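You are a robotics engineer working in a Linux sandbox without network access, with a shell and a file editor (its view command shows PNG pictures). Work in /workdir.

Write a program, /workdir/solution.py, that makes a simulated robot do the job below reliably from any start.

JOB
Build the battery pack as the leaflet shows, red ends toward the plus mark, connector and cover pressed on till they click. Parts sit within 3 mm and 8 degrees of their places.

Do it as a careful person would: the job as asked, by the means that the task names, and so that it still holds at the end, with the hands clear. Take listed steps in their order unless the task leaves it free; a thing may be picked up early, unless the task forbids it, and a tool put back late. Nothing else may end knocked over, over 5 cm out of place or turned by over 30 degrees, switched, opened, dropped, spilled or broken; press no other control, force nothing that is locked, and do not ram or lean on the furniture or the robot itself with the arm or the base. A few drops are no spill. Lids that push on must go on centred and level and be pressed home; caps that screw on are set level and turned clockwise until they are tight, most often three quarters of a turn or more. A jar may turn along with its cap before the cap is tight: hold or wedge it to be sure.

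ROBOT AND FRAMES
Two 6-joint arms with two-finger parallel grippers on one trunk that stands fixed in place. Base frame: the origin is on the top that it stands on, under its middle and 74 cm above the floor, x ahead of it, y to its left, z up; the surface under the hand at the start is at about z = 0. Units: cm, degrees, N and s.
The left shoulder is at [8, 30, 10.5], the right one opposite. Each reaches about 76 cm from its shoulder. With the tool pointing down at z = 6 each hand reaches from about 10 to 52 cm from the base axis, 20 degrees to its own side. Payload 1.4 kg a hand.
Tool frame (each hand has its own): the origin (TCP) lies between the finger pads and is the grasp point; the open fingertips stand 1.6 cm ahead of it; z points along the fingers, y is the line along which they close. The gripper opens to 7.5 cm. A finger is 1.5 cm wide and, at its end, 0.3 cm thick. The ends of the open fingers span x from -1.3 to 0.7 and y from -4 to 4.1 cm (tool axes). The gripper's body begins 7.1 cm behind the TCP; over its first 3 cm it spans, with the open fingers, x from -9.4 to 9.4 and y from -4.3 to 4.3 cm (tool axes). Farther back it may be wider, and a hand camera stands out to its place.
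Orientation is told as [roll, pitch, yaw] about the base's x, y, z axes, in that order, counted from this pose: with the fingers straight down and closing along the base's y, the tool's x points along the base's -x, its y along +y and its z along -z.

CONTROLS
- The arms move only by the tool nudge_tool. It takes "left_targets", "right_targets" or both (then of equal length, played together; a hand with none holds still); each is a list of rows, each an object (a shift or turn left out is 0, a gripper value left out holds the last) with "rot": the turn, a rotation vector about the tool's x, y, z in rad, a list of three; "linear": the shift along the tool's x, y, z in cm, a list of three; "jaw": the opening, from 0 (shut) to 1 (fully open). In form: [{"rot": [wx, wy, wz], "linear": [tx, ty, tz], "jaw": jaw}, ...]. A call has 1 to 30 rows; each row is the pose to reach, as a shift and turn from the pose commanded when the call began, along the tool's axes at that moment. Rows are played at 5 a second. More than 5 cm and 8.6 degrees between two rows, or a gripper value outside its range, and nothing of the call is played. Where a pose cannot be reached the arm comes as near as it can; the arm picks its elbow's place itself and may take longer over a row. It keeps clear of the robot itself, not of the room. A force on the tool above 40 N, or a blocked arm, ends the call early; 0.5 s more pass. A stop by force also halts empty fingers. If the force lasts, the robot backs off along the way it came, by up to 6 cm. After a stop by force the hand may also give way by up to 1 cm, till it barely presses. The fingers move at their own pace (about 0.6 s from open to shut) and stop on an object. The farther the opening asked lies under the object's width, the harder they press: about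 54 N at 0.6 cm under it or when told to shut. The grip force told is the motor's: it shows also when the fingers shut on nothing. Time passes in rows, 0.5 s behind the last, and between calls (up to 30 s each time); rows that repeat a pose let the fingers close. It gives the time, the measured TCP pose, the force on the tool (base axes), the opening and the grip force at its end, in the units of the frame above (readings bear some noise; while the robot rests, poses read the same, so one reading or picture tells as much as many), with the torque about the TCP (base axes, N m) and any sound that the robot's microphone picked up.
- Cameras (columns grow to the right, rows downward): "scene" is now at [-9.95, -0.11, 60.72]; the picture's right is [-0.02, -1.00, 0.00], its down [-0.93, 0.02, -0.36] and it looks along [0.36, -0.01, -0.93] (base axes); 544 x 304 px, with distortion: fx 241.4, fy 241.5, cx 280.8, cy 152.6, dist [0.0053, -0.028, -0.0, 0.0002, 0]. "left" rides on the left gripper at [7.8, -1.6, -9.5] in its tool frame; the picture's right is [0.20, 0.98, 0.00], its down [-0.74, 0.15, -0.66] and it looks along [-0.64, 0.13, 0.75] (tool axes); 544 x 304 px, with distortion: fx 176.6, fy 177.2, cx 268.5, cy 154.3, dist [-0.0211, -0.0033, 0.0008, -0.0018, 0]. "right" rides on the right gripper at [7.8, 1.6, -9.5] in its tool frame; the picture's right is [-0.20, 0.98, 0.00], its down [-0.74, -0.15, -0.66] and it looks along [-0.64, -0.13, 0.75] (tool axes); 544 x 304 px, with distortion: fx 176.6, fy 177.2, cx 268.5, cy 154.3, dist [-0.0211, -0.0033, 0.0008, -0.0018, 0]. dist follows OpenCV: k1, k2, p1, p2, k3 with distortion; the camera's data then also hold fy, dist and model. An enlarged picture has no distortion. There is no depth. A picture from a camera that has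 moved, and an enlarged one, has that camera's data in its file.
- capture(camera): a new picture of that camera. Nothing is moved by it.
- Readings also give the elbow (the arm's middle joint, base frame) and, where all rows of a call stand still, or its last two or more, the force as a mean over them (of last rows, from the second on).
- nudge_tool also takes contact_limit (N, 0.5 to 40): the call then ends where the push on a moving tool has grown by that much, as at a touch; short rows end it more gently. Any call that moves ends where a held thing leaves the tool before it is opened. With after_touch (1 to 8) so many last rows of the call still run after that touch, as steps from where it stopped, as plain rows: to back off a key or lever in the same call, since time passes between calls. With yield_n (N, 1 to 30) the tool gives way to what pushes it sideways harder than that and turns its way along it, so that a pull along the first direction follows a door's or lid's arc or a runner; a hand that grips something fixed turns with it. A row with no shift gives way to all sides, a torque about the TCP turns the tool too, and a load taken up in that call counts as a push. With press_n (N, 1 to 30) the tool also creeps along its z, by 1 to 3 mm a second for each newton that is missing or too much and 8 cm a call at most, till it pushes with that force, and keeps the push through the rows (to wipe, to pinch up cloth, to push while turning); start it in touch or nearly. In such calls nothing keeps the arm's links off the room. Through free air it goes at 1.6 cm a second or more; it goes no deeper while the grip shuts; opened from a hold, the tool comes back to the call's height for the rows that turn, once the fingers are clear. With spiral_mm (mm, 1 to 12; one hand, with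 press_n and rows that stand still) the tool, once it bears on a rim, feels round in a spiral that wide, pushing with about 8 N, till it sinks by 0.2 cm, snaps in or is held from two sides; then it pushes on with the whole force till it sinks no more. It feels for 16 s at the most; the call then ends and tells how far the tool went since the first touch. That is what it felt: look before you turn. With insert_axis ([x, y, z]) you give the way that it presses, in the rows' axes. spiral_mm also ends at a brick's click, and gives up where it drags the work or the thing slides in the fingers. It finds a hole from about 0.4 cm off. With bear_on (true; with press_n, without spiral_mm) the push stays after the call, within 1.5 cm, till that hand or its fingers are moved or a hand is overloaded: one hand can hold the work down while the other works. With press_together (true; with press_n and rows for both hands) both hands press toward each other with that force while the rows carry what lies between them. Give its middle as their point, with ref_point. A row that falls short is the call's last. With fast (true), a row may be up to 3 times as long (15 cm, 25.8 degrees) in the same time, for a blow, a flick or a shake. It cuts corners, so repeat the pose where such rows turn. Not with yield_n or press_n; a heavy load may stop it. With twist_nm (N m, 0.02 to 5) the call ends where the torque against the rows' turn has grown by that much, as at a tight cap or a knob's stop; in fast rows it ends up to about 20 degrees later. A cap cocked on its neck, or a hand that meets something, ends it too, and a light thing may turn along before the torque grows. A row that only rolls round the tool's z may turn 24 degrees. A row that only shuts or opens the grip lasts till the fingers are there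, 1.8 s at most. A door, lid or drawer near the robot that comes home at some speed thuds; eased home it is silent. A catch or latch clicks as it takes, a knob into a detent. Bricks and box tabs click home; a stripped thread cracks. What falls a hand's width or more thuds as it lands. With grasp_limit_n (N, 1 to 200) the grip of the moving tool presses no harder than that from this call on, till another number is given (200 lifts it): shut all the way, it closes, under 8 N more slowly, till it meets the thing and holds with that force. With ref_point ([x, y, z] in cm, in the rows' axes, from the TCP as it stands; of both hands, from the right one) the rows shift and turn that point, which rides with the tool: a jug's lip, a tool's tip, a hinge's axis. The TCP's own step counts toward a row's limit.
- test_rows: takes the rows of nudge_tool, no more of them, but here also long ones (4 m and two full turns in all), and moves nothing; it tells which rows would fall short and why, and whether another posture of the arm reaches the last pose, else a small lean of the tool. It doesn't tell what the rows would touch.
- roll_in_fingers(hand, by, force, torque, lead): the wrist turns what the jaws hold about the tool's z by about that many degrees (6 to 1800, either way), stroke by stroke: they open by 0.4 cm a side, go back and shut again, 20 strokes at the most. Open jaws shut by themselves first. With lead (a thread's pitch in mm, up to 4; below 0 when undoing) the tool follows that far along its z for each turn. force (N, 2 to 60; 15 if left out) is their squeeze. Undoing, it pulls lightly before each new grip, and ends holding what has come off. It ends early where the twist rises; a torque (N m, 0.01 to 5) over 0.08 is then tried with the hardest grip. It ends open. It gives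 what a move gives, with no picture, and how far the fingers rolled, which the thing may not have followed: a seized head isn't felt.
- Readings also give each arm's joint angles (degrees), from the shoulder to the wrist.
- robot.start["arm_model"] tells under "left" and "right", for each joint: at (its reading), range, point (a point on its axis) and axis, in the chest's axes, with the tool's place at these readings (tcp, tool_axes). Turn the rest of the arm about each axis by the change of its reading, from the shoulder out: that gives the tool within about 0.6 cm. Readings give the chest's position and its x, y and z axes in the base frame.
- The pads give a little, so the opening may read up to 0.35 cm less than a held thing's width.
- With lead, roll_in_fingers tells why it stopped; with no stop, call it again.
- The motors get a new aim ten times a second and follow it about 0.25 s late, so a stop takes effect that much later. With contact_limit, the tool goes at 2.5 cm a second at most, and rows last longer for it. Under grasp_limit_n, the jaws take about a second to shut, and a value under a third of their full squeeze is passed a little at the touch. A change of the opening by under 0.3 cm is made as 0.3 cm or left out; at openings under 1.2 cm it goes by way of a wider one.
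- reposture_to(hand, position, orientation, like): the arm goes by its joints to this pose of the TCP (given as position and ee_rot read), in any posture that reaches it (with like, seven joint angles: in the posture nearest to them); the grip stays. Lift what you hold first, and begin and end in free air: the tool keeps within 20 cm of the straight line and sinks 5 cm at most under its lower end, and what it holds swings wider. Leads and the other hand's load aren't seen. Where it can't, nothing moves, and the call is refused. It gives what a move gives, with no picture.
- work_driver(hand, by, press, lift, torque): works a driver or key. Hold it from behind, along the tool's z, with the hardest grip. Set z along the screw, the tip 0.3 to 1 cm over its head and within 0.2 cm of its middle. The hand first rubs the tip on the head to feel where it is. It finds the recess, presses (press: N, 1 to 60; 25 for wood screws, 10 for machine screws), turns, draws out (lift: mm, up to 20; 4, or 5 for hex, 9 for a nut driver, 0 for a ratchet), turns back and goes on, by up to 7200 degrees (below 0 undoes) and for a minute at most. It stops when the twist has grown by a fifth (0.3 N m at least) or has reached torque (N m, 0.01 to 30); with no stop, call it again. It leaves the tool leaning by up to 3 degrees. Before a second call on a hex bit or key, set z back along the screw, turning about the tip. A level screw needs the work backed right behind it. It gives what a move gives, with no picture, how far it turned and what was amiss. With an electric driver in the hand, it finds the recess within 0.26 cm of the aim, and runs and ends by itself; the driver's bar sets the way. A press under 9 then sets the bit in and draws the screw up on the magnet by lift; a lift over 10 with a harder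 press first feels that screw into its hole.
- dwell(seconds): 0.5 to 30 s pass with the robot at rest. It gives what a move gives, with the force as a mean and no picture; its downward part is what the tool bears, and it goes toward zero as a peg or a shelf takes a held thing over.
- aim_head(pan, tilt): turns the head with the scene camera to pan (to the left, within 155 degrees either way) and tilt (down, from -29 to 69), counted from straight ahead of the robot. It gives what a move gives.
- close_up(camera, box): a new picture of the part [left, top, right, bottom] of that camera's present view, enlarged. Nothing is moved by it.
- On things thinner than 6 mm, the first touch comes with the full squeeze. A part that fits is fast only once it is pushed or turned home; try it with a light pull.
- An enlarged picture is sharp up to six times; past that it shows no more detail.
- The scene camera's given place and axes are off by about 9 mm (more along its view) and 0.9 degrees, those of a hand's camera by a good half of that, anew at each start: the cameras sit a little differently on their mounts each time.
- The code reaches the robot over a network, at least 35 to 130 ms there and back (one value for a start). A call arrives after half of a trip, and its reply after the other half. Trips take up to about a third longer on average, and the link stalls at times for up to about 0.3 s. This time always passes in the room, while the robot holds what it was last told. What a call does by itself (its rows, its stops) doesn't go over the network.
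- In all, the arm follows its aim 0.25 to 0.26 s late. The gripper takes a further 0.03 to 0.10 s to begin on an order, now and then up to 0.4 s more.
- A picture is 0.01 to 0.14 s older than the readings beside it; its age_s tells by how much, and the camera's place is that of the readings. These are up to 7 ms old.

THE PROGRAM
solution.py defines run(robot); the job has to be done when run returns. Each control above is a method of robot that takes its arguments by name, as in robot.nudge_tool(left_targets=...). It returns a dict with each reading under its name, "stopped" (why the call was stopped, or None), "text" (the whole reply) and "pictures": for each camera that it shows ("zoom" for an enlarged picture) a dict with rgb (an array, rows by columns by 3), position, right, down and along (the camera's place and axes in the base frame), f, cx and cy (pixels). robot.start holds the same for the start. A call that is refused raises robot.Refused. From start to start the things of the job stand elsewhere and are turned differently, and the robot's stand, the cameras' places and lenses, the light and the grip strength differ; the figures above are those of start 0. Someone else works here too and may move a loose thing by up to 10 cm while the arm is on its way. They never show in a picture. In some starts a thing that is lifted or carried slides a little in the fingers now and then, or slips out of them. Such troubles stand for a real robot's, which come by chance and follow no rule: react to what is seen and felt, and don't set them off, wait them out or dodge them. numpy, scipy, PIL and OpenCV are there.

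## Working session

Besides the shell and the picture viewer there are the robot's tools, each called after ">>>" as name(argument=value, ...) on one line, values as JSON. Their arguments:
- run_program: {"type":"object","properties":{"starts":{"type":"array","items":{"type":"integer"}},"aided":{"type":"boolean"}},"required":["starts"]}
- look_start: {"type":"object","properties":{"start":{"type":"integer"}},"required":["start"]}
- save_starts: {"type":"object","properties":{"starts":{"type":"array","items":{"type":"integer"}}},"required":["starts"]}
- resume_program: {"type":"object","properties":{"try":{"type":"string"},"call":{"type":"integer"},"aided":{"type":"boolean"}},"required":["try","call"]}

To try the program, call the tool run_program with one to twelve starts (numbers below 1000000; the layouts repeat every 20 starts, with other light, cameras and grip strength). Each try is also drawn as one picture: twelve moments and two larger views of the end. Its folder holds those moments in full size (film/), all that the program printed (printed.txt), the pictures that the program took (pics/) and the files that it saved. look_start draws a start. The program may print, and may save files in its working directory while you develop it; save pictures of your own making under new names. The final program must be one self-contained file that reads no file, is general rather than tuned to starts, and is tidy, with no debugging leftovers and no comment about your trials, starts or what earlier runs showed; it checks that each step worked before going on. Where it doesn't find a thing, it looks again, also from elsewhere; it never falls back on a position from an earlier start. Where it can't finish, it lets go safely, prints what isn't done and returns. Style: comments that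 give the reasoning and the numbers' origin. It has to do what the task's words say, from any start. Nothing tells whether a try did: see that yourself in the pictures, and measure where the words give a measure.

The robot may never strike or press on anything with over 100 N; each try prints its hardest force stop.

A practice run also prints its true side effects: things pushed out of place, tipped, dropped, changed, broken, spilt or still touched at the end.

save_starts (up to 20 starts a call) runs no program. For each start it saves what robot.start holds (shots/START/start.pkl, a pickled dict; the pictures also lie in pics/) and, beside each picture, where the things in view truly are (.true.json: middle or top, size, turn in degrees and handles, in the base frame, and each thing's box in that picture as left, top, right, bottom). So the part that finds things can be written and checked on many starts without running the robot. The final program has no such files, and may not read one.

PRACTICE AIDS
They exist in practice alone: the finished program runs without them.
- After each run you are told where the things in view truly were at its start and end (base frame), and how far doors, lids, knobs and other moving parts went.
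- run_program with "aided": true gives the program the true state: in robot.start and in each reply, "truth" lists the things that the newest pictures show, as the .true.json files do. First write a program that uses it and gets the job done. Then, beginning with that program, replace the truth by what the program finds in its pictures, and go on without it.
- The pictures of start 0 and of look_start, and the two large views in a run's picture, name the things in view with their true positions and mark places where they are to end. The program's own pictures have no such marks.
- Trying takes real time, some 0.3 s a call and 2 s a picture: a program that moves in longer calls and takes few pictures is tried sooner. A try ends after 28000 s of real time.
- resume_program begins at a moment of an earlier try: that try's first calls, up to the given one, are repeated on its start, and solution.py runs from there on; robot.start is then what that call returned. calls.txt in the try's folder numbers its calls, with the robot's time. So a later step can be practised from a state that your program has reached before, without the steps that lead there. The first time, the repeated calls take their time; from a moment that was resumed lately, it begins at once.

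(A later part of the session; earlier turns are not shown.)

>>> run_program(starts=[8100,8101,8102,8104,8106,8108,8110,8113,8115,8117])

```text
start 8100: the program ran to its end; ended at 813 s after 741 calls; force stops 0; side effects: none; picture: runs/083_start8100/film.png
truly, at the start (base frame, cm): battery cell middle [15.9, 22.5, 1.5], turned 90.0 degrees; battery cell middle [15.9, 17.9, 1.5], turned 90.0 degrees; battery cell middle [15.9, 13.3, 1.5], turned 90.0 degrees; battery cell middle [15.9, 8.7, 1.5], turned 90.0 degrees; battery cell middle [15.9, 4.1, 1.5], turned 90.0 degrees; battery cell middle [15.4, -2.8, 1.4], turned 92.0 degrees; blue contact plate middle [15.9, -16.9, 1.4], turned -90.0 degrees; white contact plate middle [15.9, -6.5, 1.4], turned -90.0 degrees; white contact plate middle [15.9, -22.1, 1.4], turned -90.0 degrees; red contact plate middle [15.9, -11.7, 1.4], turned -90.0 degrees; protection board middle [0.6, -16.3, 0.9], turned 78.0 degrees; battery connector middle [36.0, -4.7, 0.8], turned -18.0 degrees; battery cover middle [38.2, 11.1, 0.6], turned -87.0 degrees; lid hinge middle [28.9, 36.0, 1.4], turned 0.0 degrees; lid hinge middle [28.9, 41.0, 1.4], turned 0.0 degrees; flat battery middle [37.4, 46.0, 1.3], turned -90.0 degrees
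truly, at the end (base frame, cm): battery cell middle [15.9, 22.5, 1.5], turned 90.0 degrees; battery cell middle [15.9, 17.9, 1.5], turned 90.0 degrees; battery cell middle [15.9, 13.3, 1.5], turned 90.0 degrees; battery cell middle [15.9, 8.7, 1.5], turned 90.0 degrees; battery cell middle [15.9, 4.1, 1.5], turned 90.0 degrees; battery cell middle [15.4, -2.8, 1.4], turned 92.0 degrees; blue contact plate middle [15.9, -16.9, 1.4], turned -90.0 degrees; white contact plate middle [15.9, -6.5, 1.4], turned -90.0 degrees; white contact plate middle [15.9, -22.1, 1.4], turned -90.0 degrees; red contact plate middle [15.9, -11.7, 1.4], turned -90.0 degrees; protection board middle [0.6, -16.3, 0.9], turned 78.0 degrees; battery connector middle [36.3, -4.8, 0.8], turned -10.0 degrees; battery cover middle [33.1, -1.4, 1.9], turned -98.0 degrees; processor middle [21.4, 51.8, 1.0], turned 0.0 degrees; radio card middle [21.4, 45.0, 1.0], turned -90.0 degrees; memory stick middle [14.6, 39.8, 1.0], turned -90.0 degrees
Trouble: the fingers didn't close on the cover.
slide 14 calls -> False [[0.0, 2.0, 18.0], [-2.0, 3.0, 16.0], [-2.0, 3.0, 17.0], [-3.0, 5.0, 17.0], [-1.0, 2.0, 17.0], [-2.0, -1.0, 15.0], [-3.0, -3.0, 14.0], [-1.0, -3.0, 15.0], [-2.0, -6.0, 13.0], [-2.0, -7.0, 13.0], [2.0, 2.0, 16.0], [-1.0, 0.0, 15.0], [-4.0, -0.0, 15.0], [0.0, -0.0, 1.0]]
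Trouble: the cover doesn't sit in its seat.
Trouble: the cover isn't where it was.
Trouble: the cover isn't where it was.
Trouble: no grasp brings the cover to its seat.
Trouble: no grasp brings the cover to its seat.
Trouble: no cover is to be seen.
Trouble: no grasp brings the cover to its seat.
Trouble: the cover isn't where it was.
Trouble: no grasp brings the cover to its seat.
Trouble: no cover is to be seen.
Trouble: a pose is out of reach.
Trouble: a pose is out of reach.
Trouble: a pose is out of reach.
Trouble: a pose is out of reach.
Trouble: a pose is out of reach.
Trouble: a pose is out of reach.
Trouble: a pose is out of reach.
Trouble: a pose is out of reach.
Trouble: a pose is out of reach.
Not done: cover

start 8101: the program ran to its end; ended at 659 s after 547 calls; force stops 0; side effects: none; picture: runs/083_start8101/film.png
truly, at the start (base frame, cm): battery cell middle [25.9, 22.5, 1.5], turned 90.0 degrees; battery cell middle [25.9, 17.9, 1.5], turned 90.0 degrees; battery cell middle [25.9, 13.3, 1.5], turned 90.0 degrees; battery cell middle [25.9, 8.7, 1.5], turned 90.0 degrees; battery cell middle [25.9, 4.1, 1.5], turned 90.0 degrees; battery cell middle [25.9, -0.5, 1.5], turned 90.0 degrees; blue contact plate middle [25.9, -16.9, 1.4], turned -90.0 degrees; white contact plate middle [25.9, -6.5, 1.4], turned -90.0 degrees; white contact plate middle [25.9, -22.1, 1.4], turned -90.0 degrees; red contact plate middle [25.9, -11.7, 1.4], turned -90.0 degrees; protection board middle [43.1, -19.0, 0.9], turned -109.0 degrees; battery connector middle [43.5, 13.5, 0.8], turned -179.0 degrees; battery cover middle [50.0, 9.8, 0.6], turned -92.0 degrees; lid hinge middle [38.9, 36.0, 1.4], turned 0.0 degrees; coin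 cell middle [31.4, 33.0, 1.0], turned -90.0 degrees; lid hinge middle [38.9, 41.0, 1.4], turned 0.0 degrees
truly, at the end (base frame, cm): battery cell middle [25.9, 22.5, 1.5], turned 90.0 degrees; battery cell middle [25.9, 17.9, 1.5], turned 90.0 degrees; battery cell middle [25.9, 13.3, 1.5], turned 90.0 degrees; battery cell middle [25.9, 8.7, 1.5], turned 90.0 degrees; battery cell middle [25.9, 4.1, 1.5], turned 90.0 degrees; battery cell middle [25.9, -0.5, 1.5], turned 90.0 degrees; blue contact plate middle [25.9, -16.9, 1.4], turned -90.0 degrees; white contact plate middle [25.9, -6.5, 1.4], turned -90.0 degrees; white contact plate middle [25.9, -22.1, 1.4], turned -90.0 degrees; red contact plate middle [25.9, -11.7, 1.4], turned -90.0 degrees; protection board middle [43.1, -19.0, 0.9], turned -109.0 degrees; battery connector middle [43.5, 13.5, 0.8], turned -179.0 degrees; battery cover middle [38.3, 0.0, 2.8], turned -90.0 degrees; memory stick middle [24.6, 50.0, 1.0], turned -90.0 degrees; memory stick middle [24.6, 39.8, 1.0], turned -90.0 degrees; processor middle [31.4, 51.8, 1.0], turned 0.0 degrees
slide 14 calls -> False [[-1.0, 0.0, 15.0], [-5.0, 6.0, 12.0], [-3.0, 6.0, 12.0], [-5.0, 9.0, 13.0], [0.0, 1.0, 14.0], [-1.0, -0.0, 14.0], [-0.0, -1.0, 13.0], [1.0, -3.0, 14.0], [-1.0, -2.0, 13.0], [-2.0, -3.0, 12.0], [-6.0, 2.0, 11.0], [-4.0, 3.0, 12.0], [-4.0, 2.0, 12.0], [-0.0, 0.0, 1.0]]
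Trouble: the cover doesn't sit in its seat.
Trouble: the cover doesn't go into its seat.
slide 14 calls -> False [[0.0, 0.0, 17.0], [-1.0, 1.0, 14.0], [-2.0, 3.0, 13.0], [-2.0, 4.0, 13.0], [-5.0, -2.0, 13.0], [-3.0, -3.0, 12.0], [-3.0, -3.0, 12.0], [-4.0, -5.0, 13.0], [-3.0, -6.0, 13.0], [-2.0, -6.0, 14.0], [-1.0, -1.0, 14.0], [-2.0, -1.0, 16.0], [-1.0, 1.0, 15.0], [-0.0, 1.0, 2.0]]
Trouble: the cover doesn't sit in its seat.
The pack is built.

start 8102: the program ran to its end; ended at 158 s after 107 calls; force stops 0; side effects: none; picture: runs/083_start8102/film.png
truly, at the start (base frame, cm): battery cell middle [25.9, 27.5, 1.5], turned 90.0 degrees; battery cell middle [25.9, 22.9, 1.5], turned 90.0 degrees; battery cell middle [25.9, 18.3, 1.5], turned 90.0 degrees; battery cell middle [25.9, 13.7, 1.5], turned 90.0 degrees; battery cell middle [25.9, 9.1, 1.5], turned 90.0 degrees; battery cell middle [26.2, 2.2, 1.4], turned 90.0 degrees; blue contact plate middle [25.9, -11.9, 1.4], turned -90.0 degrees; white contact plate middle [25.9, -17.1, 1.4], turned -90.0 degrees; red contact plate middle [25.9, -6.7, 1.4], turned -90.0 degrees; protection board middle [37.7, -15.1, 0.9], turned 0.0 degrees; battery connector middle [51.6, -5.5, 0.8], turned -139.0 degrees; battery cover middle [48.5, 14.1, 0.6], turned -82.0 degrees; lid hinge middle [38.9, 41.0, 1.4], turned 0.0 degrees; coin cell middle [31.4, 38.0, 1.0], turned -90.0 degrees; port board middle [31.4, 43.5, 1.3], turned -90.0 degrees; lid hinge middle [38.9, 46.0, 1.4], turned 0.0 degrees
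truly, at the end (base frame, cm): battery cell middle [25.9, 27.5, 1.5], turned 90.0 degrees; battery cell middle [25.9, 22.9, 1.5], turned 90.0 degrees; battery cell middle [25.9, 18.3, 1.5], turned 90.0 degrees; battery cell middle [25.9, 13.7, 1.5], turned 90.0 degrees; battery cell middle [25.9, 9.1, 1.5], turned 90.0 degrees; battery cell middle [26.2, 2.2, 1.4], turned 90.0 degrees; blue contact plate middle [25.9, -11.9, 1.4], turned -90.0 degrees; white contact plate middle [25.9, -1.5, 1.4], turned -90.0 degrees; white contact plate middle [25.9, -17.1, 1.4], turned -90.0 degrees; red contact plate middle [25.9, -6.7, 1.4], turned -90.0 degrees; protection board middle [37.7, -15.1, 0.9], turned 0.0 degrees; battery connector middle [51.6, -5.5, 0.8], turned -139.0 degrees; battery cover middle [38.3, 5.0, 2.8], turned -91.0 degrees; memory stick middle [24.6, 55.0, 1.0], turned -90.0 degrees; memory stick middle [24.6, 44.8, 1.0], turned -90.0 degrees; radio card middle [31.4, 50.0, 1.0], turned -90.0 degrees
The pack is built.

start 8104: the program ran to its end; ended at 150 s after 103 calls; force stops 0; side effects: none; picture: runs/083_start8104/film.png
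truly, at the start (base frame, cm): battery cell middle [25.9, 22.5, 1.5], turned 90.0 degrees; battery cell middle [25.9, 17.9, 1.5], turned 90.0 degrees; battery cell middle [25.9, 13.3, 1.5], turned 90.0 degrees; battery cell middle [25.9, 8.7, 1.5], turned 90.0 degrees; battery cell middle [25.9, 4.1, 1.5], turned 90.0 degrees; battery cell middle [26.0, -2.7, 1.4], turned 91.0 degrees; blue contact plate middle [25.9, -16.9, 1.4], turned -90.0 degrees; white contact plate middle [25.9, -6.5, 1.4], turned -90.0 degrees; white contact plate middle [25.9, -22.1, 1.4], turned -90.0 degrees; red contact plate middle [25.9, -11.7, 1.4], turned -90.0 degrees; protection board middle [30.1, -30.4, 0.9], turned -137.0 degrees; battery connector middle [43.8, -20.3, 0.8], turned 152.0 degrees; battery cover middle [47.7, 15.3, 0.6], turned -85.0 degrees; lid hinge middle [38.9, 36.0, 1.4], turned 0.0 degrees; coin cell middle [31.4, 33.0, 1.0], turned -90.0 degrees; lid hinge middle [38.9, 41.0, 1.4], turned 0.0 degrees
truly, at the end (base frame, cm): battery cell middle [25.9, 22.5, 1.5], turned 90.0 degrees; battery cell middle [25.9, 17.9, 1.5], turned 90.0 degrees; battery cell middle [25.9, 13.3, 1.5], turned 90.0 degrees; battery cell middle [25.9, 8.7, 1.5], turned 90.0 degrees; battery cell middle [25.9, 4.1, 1.5], turned 90.0 degrees; battery cell middle [26.0, -2.7, 1.4], turned 91.0 degrees; blue contact plate middle [25.9, -16.9, 1.4], turned -90.0 degrees; white contact plate middle [25.9, -6.5, 1.4], turned -90.0 degrees; white contact plate middle [25.9, -22.1, 1.4], turned -90.0 degrees; red contact plate middle [25.9, -11.7, 1.4], turned -90.0 degrees; protection board middle [30.1, -30.4, 0.9], turned -137.0 degrees; battery connector middle [43.8, -20.3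, 0.8], turned 152.0 degrees; battery cover middle [38.3, 0.0, 2.8], turned -91.0 degrees; memory stick middle [24.6, 50.0, 1.0], turned -90.0 degrees; memory stick middle [24.6, 39.8, 1.0], turned -90.0 degrees; processor middle [31.4, 51.8, 1.0], turned 0.0 degrees
The pack is built.

start 8106: the program ran to its end; ended at 1009 s after 924 calls; force stops 0; side effects: none; picture: runs/083_start8106/film.png
truly, at the start (base frame, cm): battery cell middle [25.9, 27.5, 1.5], turned 90.0 degrees; battery cell middle [25.9, 22.9, 1.5], turned 90.0 degrees; battery cell middle [25.9, 18.3, 1.5], turned 90.0 degrees; battery cell middle [25.9, 13.7, 1.5], turned 90.0 degrees; battery cell middle [25.9, 9.1, 1.5], turned 90.0 degrees; battery cell middle [25.9, 4.5, 1.5], turned 90.0 degrees; blue contact plate middle [25.9, -11.9, 1.4], turned -90.0 degrees; white contact plate middle [25.9, -17.1, 1.4], turned -90.0 degrees; protection board middle [42.8, -21.6, 0.9], turned -32.0 degrees; battery connector middle [32.9, -23.0, 0.8], turned -138.0 degrees; battery cover middle [47.7, 19.5, 0.6], turned -81.0 degrees; lid hinge middle [38.9, 41.0, 1.4], turned 0.0 degrees; coin cell middle [31.4, 38.0, 1.0], turned -90.0 degrees; port board middle [31.4, 43.5, 1.3], turned -90.0 degrees; lid hinge middle [38.9, 46.0, 1.4], turned 0.0 degrees; memory stick middle [24.6, 44.8, 1.0], turned -90.0 degrees
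truly, at the end (base frame, cm): battery cell middle [25.9, 27.5, 1.5], turned 90.0 degrees; battery cell middle [25.9, 22.9, 1.5], turned 90.0 degrees; battery cell middle [25.9, 18.3, 1.5], turned 90.0 degrees; battery cell middle [25.9, 13.7, 1.5], turned 90.0 degrees; battery cell middle [25.9, 9.1, 1.5], turned 90.0 degrees; battery cell middle [25.9, 4.5, 1.5], turned 90.0 degrees; blue contact plate middle [25.9, -11.9, 1.4], turned -90.0 degrees; white contact plate middle [25.9, -17.1, 1.4], turned -90.0 degrees; protection board middle [42.8, -21.6, 0.9], turned -32.0 degrees; battery connector middle [32.9, -23.0, 0.8], turned -138.0 degrees; battery cover middle [36.9, 6.0, 2.6], turned -92.0 degrees; memory stick middle [24.6, 55.0, 1.0], turned -90.0 degrees; memory stick middle [24.6, 44.8, 1.0], turned -90.0 degrees; radio card middle [31.4, 50.0, 1.0], turned -90.0 degrees; processor middle [31.4, 56.8, 1.0], turned 0.0 degrees; port board middle [31.4, 43.5, 1.3], turned -90.0 degrees
slide 14 calls -> False [[0.0, -2.0, 17.0], [-4.0, 4.0, 12.0], [-3.0, 4.0, 12.0], [-2.0, 5.0, 12.0], [-1.0, 0.0, 14.0], [-1.0, -1.0, 14.0], [-1.0, -2.0, 16.0], [-2.0, -3.0, 16.0], [-1.0, -6.0, 16.0], [-4.0, -6.0, 15.0], [-4.0, -1.0, 15.0], [-5.0, -1.0, 14.0], [-4.0, 3.0, 13.0], [0.0, -0.0, 1.0]]
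Trouble: the cover doesn't sit in its seat.
Trouble: the cover isn't where it was.
Trouble: no grasp brings the cover to its seat.
Trouble: no cover is to be seen.
Trouble: no cover is to be seen.
Trouble: the cover isn't where it was.
Trouble: no cover is to be seen.
Trouble: no cover is to be seen.
Trouble: no cover is to be seen.
Trouble: no grasp brings the cover to its seat.
Trouble: no grasp brings the cover to its seat.
Trouble: no cover is to be seen.
Trouble: a pose is out of reach.
Trouble: a pose is out of reach.
Trouble: a pose is out of reach.
Trouble: a pose is out of reach.
Trouble: a pose is out of reach.
Trouble: a pose is out of reach.
Trouble: a pose is out of reach.
Trouble: a pose is out of reach.
Not done: cover

start 8108: the program ran to its end; ended at 1462 s after 1420 calls; force stops 0; side effects: none; picture: runs/083_start8108/film.png
truly, at the start (base frame, cm): battery cell middle [25.9, 12.5, 1.5], turned 90.0 degrees; battery cell middle [25.9, 7.9, 1.5], turned 90.0 degrees; battery cell middle [25.9, 3.3, 1.5], turned 90.0 degrees; battery cell middle [25.9, -1.3, 1.5], turned 90.0 degrees; battery cell middle [25.9, -5.9, 1.5], turned 90.0 degrees; battery cell middle [25.9, -10.5, 1.5], turned 90.0 degrees; blue contact plate middle [25.9, -26.9, 1.4], turned -90.0 degrees; white contact plate middle [25.9, -16.5, 1.4], turned -90.0 degrees; white contact plate middle [25.9, -32.1, 1.4], turned -90.0 degrees; red contact plate middle [25.9, -21.7, 1.4], turned -90.0 degrees; protection board middle [31.6, -39.7, 0.9], turned 166.0 degrees; battery connector middle [51.6, -22.3, 0.8], turned -7.0 degrees; battery cover middle [48.0, -5.2, 0.6], turned 82.0 degrees; lid hinge middle [38.9, 31.0, 1.4], turned 0.0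 degrees; lid hinge middle [38.9, 26.0, 1.4], turned 0.0 degrees; speaker middle [38.9, 37.3, 1.4], turned -90.0 degrees
truly, at the end (base frame, cm): battery cell middle [25.9, 12.5, 1.5], turned 90.0 degrees; battery cell middle [25.9, 7.9, 1.5], turned 90.0 degrees; battery cell middle [25.9, 3.3, 1.5], turned 90.0 degrees; battery cell middle [25.9, -1.3, 1.5], turned 90.0 degrees; battery cell middle [25.9, -5.9, 1.5], turned 90.0 degrees; battery cell middle [25.9, -10.5, 1.5], turned 90.0 degrees; blue contact plate middle [25.9, -26.9, 1.4], turned -90.0 degrees; white contact plate middle [25.9, -16.5, 1.4], turned -90.0 degrees; white contact plate middle [25.9, -32.1, 1.4], turned -90.0 degrees; red contact plate middle [25.9, -21.7, 1.4], turned -90.0 degrees; protection board middle [31.6, -39.7, 0.9], turned 166.0 degrees; battery connector middle [51.6, -22.3, 0.8], turned -7.0 degrees; battery cover middle [39.6, -9.0, 2.6], turned -88.0 degrees; memory stick middle [24.6, 40.0, 1.0], turned -90.0 degrees; processor middle [31.4, 41.8, 1.0], turned 0.0 degrees; radio card middle [31.4, 35.0, 1.0], turned -90.0 degrees
Trouble: the cover doesn't sit in its seat.
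Trouble: the cover isn't where it was.
Trouble: the cover isn't where it was.
Trouble: the cover isn't where it was.
Trouble: no cover is to be seen.
Trouble: no cover is to be seen.
Trouble: the cover isn't where it was.
Trouble: no cover is to be seen.
Trouble: no cover is to be seen.
Trouble: the cover isn't where it was.
Trouble: no cover is to be seen.
Trouble: no cover is to be seen.
Trouble: no cover is to be seen.
Trouble: no cover is to be seen.
Trouble: no cover is to be seen.
Trouble: no grasp brings the cover to its seat.
Trouble: no cover is to be seen.
Trouble: a pose is out of reach.
Trouble: a pose is out of reach.
Trouble: a pose is out of reach.
Not done: cover

start 8110: the program ran to its end; ended at 824 s after 735 calls; force stops 0; side effects: none; picture: runs/083_start8110/film.png
truly, at the start (base frame, cm): battery cell middle [20.9, 17.5, 1.5], turned 90.0 degrees; battery cell middle [20.9, 12.9, 1.5], turned 90.0 degrees; battery cell middle [21.3, 8.3, 1.5], turned 90.0 degrees; battery cell middle [20.9, 3.7, 1.5], turned 90.0 degrees; battery cell middle [20.9, -0.9, 1.5], turned 90.0 degrees; battery cell middle [20.9, -5.5, 1.5], turned 90.0 degrees; blue contact plate middle [20.9, -21.9, 1.4], turned -90.0 degrees; white contact plate middle [20.9, -11.5, 1.4], turned -90.0 degrees; white contact plate middle [20.9, -27.1, 1.4], turned -90.0 degrees; red contact plate middle [20.9, -16.7, 1.4], turned -90.0 degrees; protection board middle [34.1, -25.4, 0.9], turned 1.0 degrees; battery connector middle [26.9, -33.5, 0.8], turned -146.0 degrees; battery cover middle [42.2, 6.8, 0.6], turned -86.0 degrees; lid hinge middle [33.9, 31.0, 1.4], turned 0.0 degrees; lid hinge middle [33.9, 36.0, 1.4], turned 0.0 degrees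; flat battery middle [42.4, 41.0, 1.3], turned -90.0 degrees
truly, at the end (base frame, cm): battery cell middle [20.9, 17.5, 1.5], turned 90.0 degrees; battery cell middle [20.9, 12.9, 1.5], turned 90.0 degrees; battery cell middle [21.3, 8.3, 1.5], turned 90.0 degrees; battery cell middle [20.9, 3.7, 1.5], turned 90.0 degrees; battery cell middle [20.9, -0.9, 1.5], turned 90.0 degrees; battery cell middle [20.9, -5.5, 1.5], turned 90.0 degrees; blue contact plate middle [20.9, -21.9, 1.4], turned -90.0 degrees; white contact plate middle [20.9, -11.5, 1.4], turned -90.0 degrees; white contact plate middle [20.9, -27.1, 1.4], turned -90.0 degrees; red contact plate middle [20.9, -16.7, 1.4], turned -90.0 degrees; protection board middle [34.1, -25.4, 0.9], turned 1.0 degrees; battery connector middle [26.9, -33.5, 0.8], turned -146.0 degrees; battery cover middle [34.1, -5.9, 2.7], turned -90.0 degrees; memory stick middle [19.6, 45.0, 1.0], turned -90.0 degrees; processor middle [26.4, 46.8, 1.0], turned 0.0 degrees; radio card middle [26.4, 40.0, 1.0], turned -90.0 degrees
Trouble: the cover doesn't sit in its seat.
Trouble: the cover doesn't sit in its seat.
Trouble: no cover is to be seen.
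slide 14 calls -> False [[1.0, 2.0, 18.0], [-2.0, 3.0, 18.0], [-2.0, 4.0, 17.0], [-2.0, 6.0, 18.0], [-3.0, 2.0, 16.0], [-3.0, -1.0, 16.0], [-3.0, -1.0, 15.0], [-2.0, -2.0, 16.0], [-2.0, -4.0, 14.0], [-1.0, -5.0, 14.0], [0.0, 1.0, 16.0], [0.0, 1.0, 16.0], [-1.0, 3.0, 16.0], [1.0, 2.0, 2.0]]
Trouble: the cover doesn't sit in its seat.
Trouble: the cover isn't where it was.
Trouble: no grasp brings the cover to its seat.
Trouble: no cover is to be seen.
Trouble: no grasp brings the cover to its seat.
Trouble: no cover is to be seen.
Trouble: a pose is out of reach.
Trouble: a pose is out of reach.
Trouble: a pose is out of reach.
Trouble: a pose is out of reach.
Trouble: a pose is out of reach.
Trouble: a pose is out of reach.
Trouble: a pose is out of reach.
Trouble: a pose is out of reach.
Trouble: a pose is out of reach.
Trouble: a pose is out of reach.
Trouble: a pose is out of reach.
Not done: cover

start 8113: the program ran to its end; ended at 1554 s after 1434 calls; force stops 0; side effects: none; picture: runs/083_start8113/film.png
truly, at the start (base frame, cm): battery cell middle [25.9, 27.5, 1.5], turned 90.0 degrees; battery cell middle [25.9, 22.9, 1.5], turned 90.0 degrees; battery cell middle [25.9, 18.3, 1.5], turned 90.0 degrees; battery cell middle [25.9, 13.7, 1.5], turned 90.0 degrees; battery cell middle [25.9, 9.1, 1.5], turned 90.0 degrees; battery cell middle [25.6, 2.6, 1.4], turned 86.0 degrees; blue contact plate middle [25.9, -11.9, 1.4], turned -90.0 degrees; white contact plate middle [25.9, -17.1, 1.4], turned -90.0 degrees; red contact plate middle [25.9, -6.7, 1.4], turned -90.0 degrees; protection board middle [36.4, -21.8, 0.9], turned -100.0 degrees; battery connector middle [26.9, -28.6, 0.8], turned 124.0 degrees; battery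 cover middle [48.3, 15.2, 0.6], turned -89.0 degrees; lid hinge middle [38.9, 41.0, 1.4], turned 0.0 degrees; coin cell middle [31.4, 38.0, 1.0], turned -90.0 degrees; port board middle [31.4, 43.5, 1.3], turned -90.0 degrees; lid hinge middle [38.9, 46.0, 1.4], turned 0.0 degrees
truly, at the end (base frame, cm): battery cell middle [25.9, 27.5, 1.5], turned 90.0 degrees; battery cell middle [25.9, 22.9, 1.5], turned 90.0 degrees; battery cell middle [25.9, 18.3, 1.5], turned 90.0 degrees; battery cell middle [25.9, 13.7, 1.5], turned 90.0 degrees; battery cell middle [25.9, 9.1, 1.5], turned 90.0 degrees; battery cell middle [25.6, 2.6, 1.4], turned 86.0 degrees; blue contact plate middle [25.9, -11.9, 1.4], turned -90.0 degrees; white contact plate middle [25.9, -17.1, 1.4], turned -90.0 degrees; red contact plate middle [25.9, -6.7, 1.4], turned -90.0 degrees; protection board middle [36.4, -21.8, 0.9], turned -100.0 degrees; battery connector middle [26.9, -28.6, 0.8], turned 124.0 degrees; battery cover middle [36.7, 6.2, 2.6], turned -92.0 degrees; memory stick middle [24.6, 55.0, 1.0], turned -90.0 degrees; memory stick middle [24.6, 44.8, 1.0], turned -90.0 degrees; radio card middle [31.4, 50.0, 1.0], turned -90.0 degrees; processor middle [31.4, 56.8, 1.0], turned 0.0 degrees
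slide 14 calls -> False [[-0.0, -2.0, 16.0], [-3.0, 3.0, 14.0], [-2.0, 4.0, 14.0], [-2.0, 5.0, 12.0], [1.0, -1.0, 15.0], [-1.0, -1.0, 15.0], [-1.0, -2.0, 15.0], [-3.0, -4.0, 16.0], [-3.0, -5.0, 16.0], [-4.0, -4.0, 16.0], [-5.0, 1.0, 15.0], [-3.0, -0.0, 15.0], [-5.0, 3.0, 14.0], [-0.0, -0.0, 1.0]]
Trouble: the cover doesn't sit in its seat.
Trouble: the cover isn't where it was.
Trouble: no grasp brings the cover to its seat.
Trouble: the cover isn't where it was.
Trouble: the cover isn't where it was.
Trouble: the cover isn't where it was.
Trouble: the cover isn't where it was.
Trouble: no cover is to be seen.
Trouble: the cover isn't where it was.
Trouble: no cover is to be seen.
Trouble: no cover is to be seen.
Trouble: no cover is to be seen.
Trouble: no cover is to be seen.
Trouble: the cover isn't where it was.
Trouble: the cover isn't where it was.
Trouble: no cover is to be seen.
Trouble: the cover isn't where it was.
Trouble: no cover is to be seen.
Trouble: no cover is to be seen.
Trouble: no cover is to be seen.
Not done: cover

start 8115: the program ran to its end; ended at 141 s after 97 calls; force stops 0; side effects: none; picture: runs/083_start8115/film.png
truly, at the start (base frame, cm): battery cell middle [25.9, 22.5, 1.5], turned 90.0 degrees; battery cell middle [25.9, 17.9, 1.5], turned 90.0 degrees; battery cell middle [25.9, 13.3, 1.5], turned 90.0 degrees; battery cell middle [25.9, 8.7, 1.5], turned 90.0 degrees; battery cell middle [25.9, 4.1, 1.5], turned 90.0 degrees; battery cell middle [25.9, -0.5, 1.5], turned 90.0 degrees; blue contact plate middle [25.9, -16.9, 1.4], turned -90.0 degrees; white contact plate middle [25.9, -22.1, 1.4], turned -90.0 degrees; red contact plate middle [25.9, -11.7, 1.4], turned -90.0 degrees; protection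 board middle [39.0, -22.3, 0.9], turned -16.0 degrees; battery connector middle [51.3, -27.4, 0.8], turned -12.0 degrees; battery cover middle [48.5, 10.5, 0.6], turned -96.0 degrees; lid hinge middle [38.9, 36.0, 1.4], turned 0.0 degrees; coin cell middle [31.4, 33.0, 1.0], turned -90.0 degrees; lid hinge middle [38.9, 41.0, 1.4], turned 0.0 degrees; port board middle [31.4, 38.5, 1.3], turned -90.0 degrees
truly, at the end (base frame, cm): battery cell middle [25.9, 22.5, 1.5], turned 90.0 degrees; battery cell middle [25.9, 17.9, 1.5], turned 90.0 degrees; battery cell middle [25.9, 13.3, 1.5], turned 90.0 degrees; battery cell middle [25.9, 8.7, 1.5], turned 90.0 degrees; battery cell middle [25.9, 4.1, 1.5], turned 90.0 degrees; battery cell middle [25.9, -0.5, 1.5], turned 90.0 degrees; blue contact plate middle [25.9, -16.9, 1.4], turned -90.0 degrees; white contact plate middle [25.9, -6.5, 1.4], turned -90.0 degrees; white contact plate middle [25.9, -22.1, 1.4], turned -90.0 degrees; red contact plate middle [25.9, -11.7, 1.4], turned -90.0 degrees; protection board middle [39.0, -22.3, 0.9], turned -16.0 degrees; battery connector middle [51.3, -27.4, 0.8], turned -12.0 degrees; battery cover middle [38.3, 0.0, 2.8], turned -90.0 degrees; memory stick middle [24.6, 50.0, 1.0], turned -90.0 degrees; memory stick middle [24.6, 39.8, 1.0], turned -90.0 degrees; processor middle [31.4, 51.8, 1.0], turned 0.0 degrees
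The pack is built.

start 8117: the program ran to its end; ended at 962 s after 872 calls; force stops 0; side effects: none; picture: runs/083_start8117/film.png
truly, at the start (base frame, cm): battery cell middle [25.9, 22.5, 1.5], turned 90.0 degrees; battery cell middle [25.9, 17.9, 1.5], turned 90.0 degrees; battery cell middle [25.9, 13.3, 1.5], turned 90.0 degrees; battery cell middle [25.9, 8.7, 1.5], turned 90.0 degrees; battery cell middle [25.8, 4.1, 1.5], turned 90.0 degrees; battery cell middle [26.3, -2.8, 1.4], turned 92.0 degrees; blue contact plate middle [25.9, -16.9, 1.4], turned -90.0 degrees; white contact plate middle [25.9, -6.5, 1.4], turned -90.0 degrees; white contact plate middle [25.9, -22.1, 1.4], turned -90.0 degrees; red contact plate middle [25.9, -11.7, 1.4], turned -90.0 degrees; protection board middle [43.9, -25.7, 0.9], turned -87.0 degrees; battery connector middle [34.0, -18.7, 0.8], turned -13.0 degrees; battery cover middle [48.5, 13.1, 0.6], turned -88.0 degrees; lid hinge middle [38.9, 36.0, 1.4], turned 0.0 degrees; coin cell middle [31.4, 33.0, 1.0], turned -90.0 degrees; lid hinge middle [38.9, 41.0, 1.4], turned 0.0 degrees
truly, at the end (base frame, cm): battery cell middle [25.9, 22.5, 1.5], turned 90.0 degrees; battery cell middle [25.9, 17.9, 1.5], turned 90.0 degrees; battery cell middle [25.9, 13.3, 1.5], turned 90.0 degrees; battery cell middle [25.9, 8.7, 1.5], turned 90.0 degrees; battery cell middle [25.8, 4.1, 1.5], turned 90.0 degrees; battery cell middle [26.3, -2.8, 1.4], turned 92.0 degrees; blue contact plate middle [25.9, -16.9, 1.4], turned -90.0 degrees; white contact plate middle [25.9, -22.1, 1.4], turned -90.0 degrees; red contact plate middle [25.9, -11.7, 1.4], turned -90.0 degrees; protection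 board middle [43.9, -25.7, 0.9], turned -87.0 degrees; battery connector middle [34.0, -18.7, 0.8], turned -13.0 degrees; battery cover middle [36.8, 1.0, 2.6], turned -92.0 degrees; memory stick middle [24.6, 50.0, 1.0], turned -90.0 degrees; memory stick middle [24.6, 39.8, 1.0], turned -90.0 degrees; processor middle [31.4, 51.8, 1.0], turned 0.0 degrees; radio card middle [31.4, 45.0, 1.0], turned -90.0 degrees
slide 14 calls -> False [[-1.0, -0.0, 13.0], [-3.0, 5.0, 12.0], [-3.0, 5.0, 12.0], [-2.0, 6.0, 13.0], [1.0, -1.0, 15.0], [-2.0, 0.0, 14.0], [-2.0, 0.0, 14.0], [-2.0, -1.0, 13.0], [-2.0, -3.0, 14.0], [-2.0, -3.0, 13.0], [-4.0, 1.0, 12.0], [-3.0, 2.0, 12.0], [-4.0, 3.0, 12.0], [-2.0, 2.0, -2.0]]
Trouble: the cover doesn't sit in its seat.
Trouble: the cover isn't where it was.
Trouble: the cover isn't where it was.
Trouble: no cover is to be seen.
Trouble: the cover isn't where it was.
Trouble: no cover is to be seen.
Trouble: the cover isn't where it was.
Trouble: no cover is to be seen.
Trouble: no cover is to be seen.
Trouble: no grasp brings the cover to its seat.
Trouble: no cover is to be seen.
Trouble: a pose is out of reach.
Trouble: a pose is out of reach.
Trouble: a pose is out of reach.
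Trouble: a pose is out of reach.
Trouble: a pose is out of reach.
Trouble: a pose is out of reach.
Trouble: a pose is out of reach.
Trouble: a pose is out of reach.
Trouble: a pose is out of reach.
Not done: cover
```

```bash
cd /workdir && cp dev/final_c.py solution.py; grep -n -A75 "CORNER" runs/083_start8106/notes.txt | grep -v "press \[" | cut -c1-230 | head -70
```

```text
47:[79] CORNER [-1.3  1.3  0. ]
48-[82]    gap 6.69 -> 6.73 0.0
49-[86]    fit48 fitted jig q0.92 n168 [-0.03  0.12 -0.22 -0.   -0.23  0.09 -0.  ]
50-[86]    fit50 looks_seated cover q0.48 n341 [ 0.14  0.   -1.34 -0.01  0.08 -0.05  0.06]
51-[86] seated cover [ 0.   -0.14 -1.34  0.08  0.01 -0.05] 0.48
52-[88]    fit51 fitted jig q1.00 n107 [-0.04  0.   -0.01  0.03  0.06 -0.24 -0.  ]
53-[94]    felt 0.05
54-[97]    fit53 fitted jig q1.00 n102 [ 0.02  0.    0.05  0.03 -0.03  0.11  0.  ]
69-[140]    fit55 locate cover q0.26 n555 [-0.2  -0.02  0.02 -6.28  0.7   0.51 -0.05]
70-[140]    fit56 locate cover q0.67 n576 [ 0.1  -0.01  0.55  2.38  4.26 -1.13  0.04]
71-[140]    fit57 locate cover q0.47 n504 [-0.05  0.01  0.54 -2.58 -4.28 -1.14  0.05]
72-[140]    fit58 locate cover q0.69 n475 [-0.05 -0.    0.24 -0.39 -4.01 -0.88  0.05]
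73-[140]    fit59 locate cover q0.46 n492 [-0.15  0.    0.25  0.14  4.36 -1.    0.04]
74-[140]    fit60 locate cover q0.67 n573 [-0.15 -0.05 -0.04 -0.28 -0.95 -0.37  0.04]
75-[140]    fit61 locate cover q0.47 n498 [ 0.01  0.06 -0.07  0.41  0.67 -0.42  0.05]
76-[140]    fit62 locate cover q0.08 n201 [-0.28  0.09  0.47  2.21  4.81 -3.58 -0.04]
77-[140]    fit63 locate cover q0.05 n219 [-0.01 -0.18  0.3  -7.09 -1.11  1.55 -0.02]
78-[140]    fit64 locate cover q0.66 n597 [-0.11 -0.03 -0.04  0.76  0.23 -0.16  0.05]
79-[140]    fit65 locate cover q0.46 n497 [-0.27  0.05 -0.11 -0.08 -0.92 -0.3   0.05]
80-[140]    fit66 locate cover q0.08 n275 [-0.48 -0.12  0.21  3.02  1.55  1.26  0.01]
81-[140]    fit67 locate cover q0.09 n276 [ 0.04  0.16  0.2  -2.7  -1.06 -2.64 -0.01]
82-[140]    fit68 locate cover q0.67 n600 [-0.08 -0.09 -0.13 -0.11 -0.83 -0.2   0.05]
83-[140]    fit69 locate cover q0.46 n498 [-0.28  0.11 -0.19  0.76  0.17 -0.35  0.05]
84-[140]    fit70 locate cover q0.55 n498 [-0.04 -0.18  0.81  5.56  8.96 -2.27  0.05]
85-[140]    fit71 locate cover q0.50 n530 [-0.56  0.2   0.72 -5.46 -8.97 -2.28  0.04]
86-[140]    located []
87-[140] TROUBLE the cover doesn't sit in its seat
88-[142] retrieve t=151
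89-[154]    fit72 locate cover q0.25 n575 [-0.2  -0.    0.01 -6.23  0.47  0.43 -0.05]
90-[154]    fit73 locate cover q0.67 n606 [ 0.02 -0.16  0.05  0.33  0.27 -0.75  0.05]
91-[154]    fit74 locate cover q0.48 n540 [-0.13  0.17  0.01 -0.24 -0.62 -0.82  0.05]
92-[154]    fit75 locate cover q0.04 n110 [ 0.35  0.08 -0.01  1.37  1.82 -0.88  0.  ]
93-[154]    fit76 locate cover q0.04 n110 [-0.35 -0.08 -0.01 -1.37 -1.82 -0.88  0.  ]
94-[154]    fit77 locate cover q0.67 n606 [-0.03 -0.07 -0.1   0.37 -0.4  -0.45  0.05]
95-[154]    fit78 locate cover q0.48 n527 [-0.3   0.08 -0.14 -0.02 -0.2  -0.58  0.04]
96-[154]    fit79 locate cover q0.11 n149 [ 0.18  0.24 -0.12 -7.52 -2.02 -0.15  0.01]
97-[154]    fit80 locate cover q0.12 n147 [-0.17 -0.13 -0.1   7.36  2.03  0.19  0.  ]
98-[154]    fit81 locate cover q0.67 n606 [-0.03 -0.06 -0.01  2.11  0.55 -0.54  0.05]
99-[154]    fit82 locate cover q0.47 n532 [ 0.09  0.07 -0.05 -1.99 -1.02 -0.63  0.05]
100-[154]    fit83 locate cover q0.06 n211 [-0.36 -0.02 -0.17  2.78  1.93 -2.53 -0.03]
101-[154]    fit84 locate cover q0.08 n211 [ 0.26 -0.14 -0.19 -3.42 -1.67 -2.   -0.05]
102-[154]    fit85 locate cover q0.67 n606 [-0.09 -0.05 -0.01  0.32 -0.26 -0.35  0.05]
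103-[154]    fit86 locate cover q0.48 n527 [-0.24  0.06 -0.06  0.03 -0.34 -0.48  0.04]
104-[154]    fit87 locate cover q0.07 n242 [-0.5  -0.18 -0.05 -1.86  1.9   1.06 -0.01]
105-[154]    fit88 locate cover q0.07 n262 [ 0.56  0.1  -0.01  0.38 -1.94  1.53 -0.  ]
106-[154]    located []
107-[168]    identify cover [(0.06, 15.5, 53.7)]
108-[168] survey base [-38.07  -4.52   0.  ] 3 3 []
109-[168] comb t=193
110-[175]    identify cover [(0.19, -109.0, -24.0), (0.07, -108.4, -17.3)]
111-[181]    identify cover [(0.07, 19.0, -40.2), (0.28, 5.1, -3.9)]
112-[181] plan right cover [ 5.14 -3.95  0.67] grasp [1.52 0.   1.37] [-0.14  0.   -0.99] seat [0.  0.  2.7]
113-[181] pick right cover t=210
114-[186]    identify cover [(0.19, -1.2, 2.3), (0.01, -4.2, -14.6), (0.0, -8.8, -6.4)]
115-[186]    sighted [0.33, 0.33] [-6.29  6.28  0.26 -1.39 -0.   -6.1 ]
116-[191]    identify cover [(0.09, -23.9, 36.4), (0.02, 17.9, 51.9), (0.07, -22.5, 32.6), (0.06, -23.1, 37.6), (0.05, -31.7, 33.1)]
117-[191] TROUBLE the cover isn't where it was
118-[193]    rise lag 3.53
119-[206]    identify cover [(0.07, 15.0, 52.8)]
120-[206] survey base [-38.07  -4.52   0.  ] 3 3 []
121-[206] comb t=238
122-[213]    identify cover []
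```

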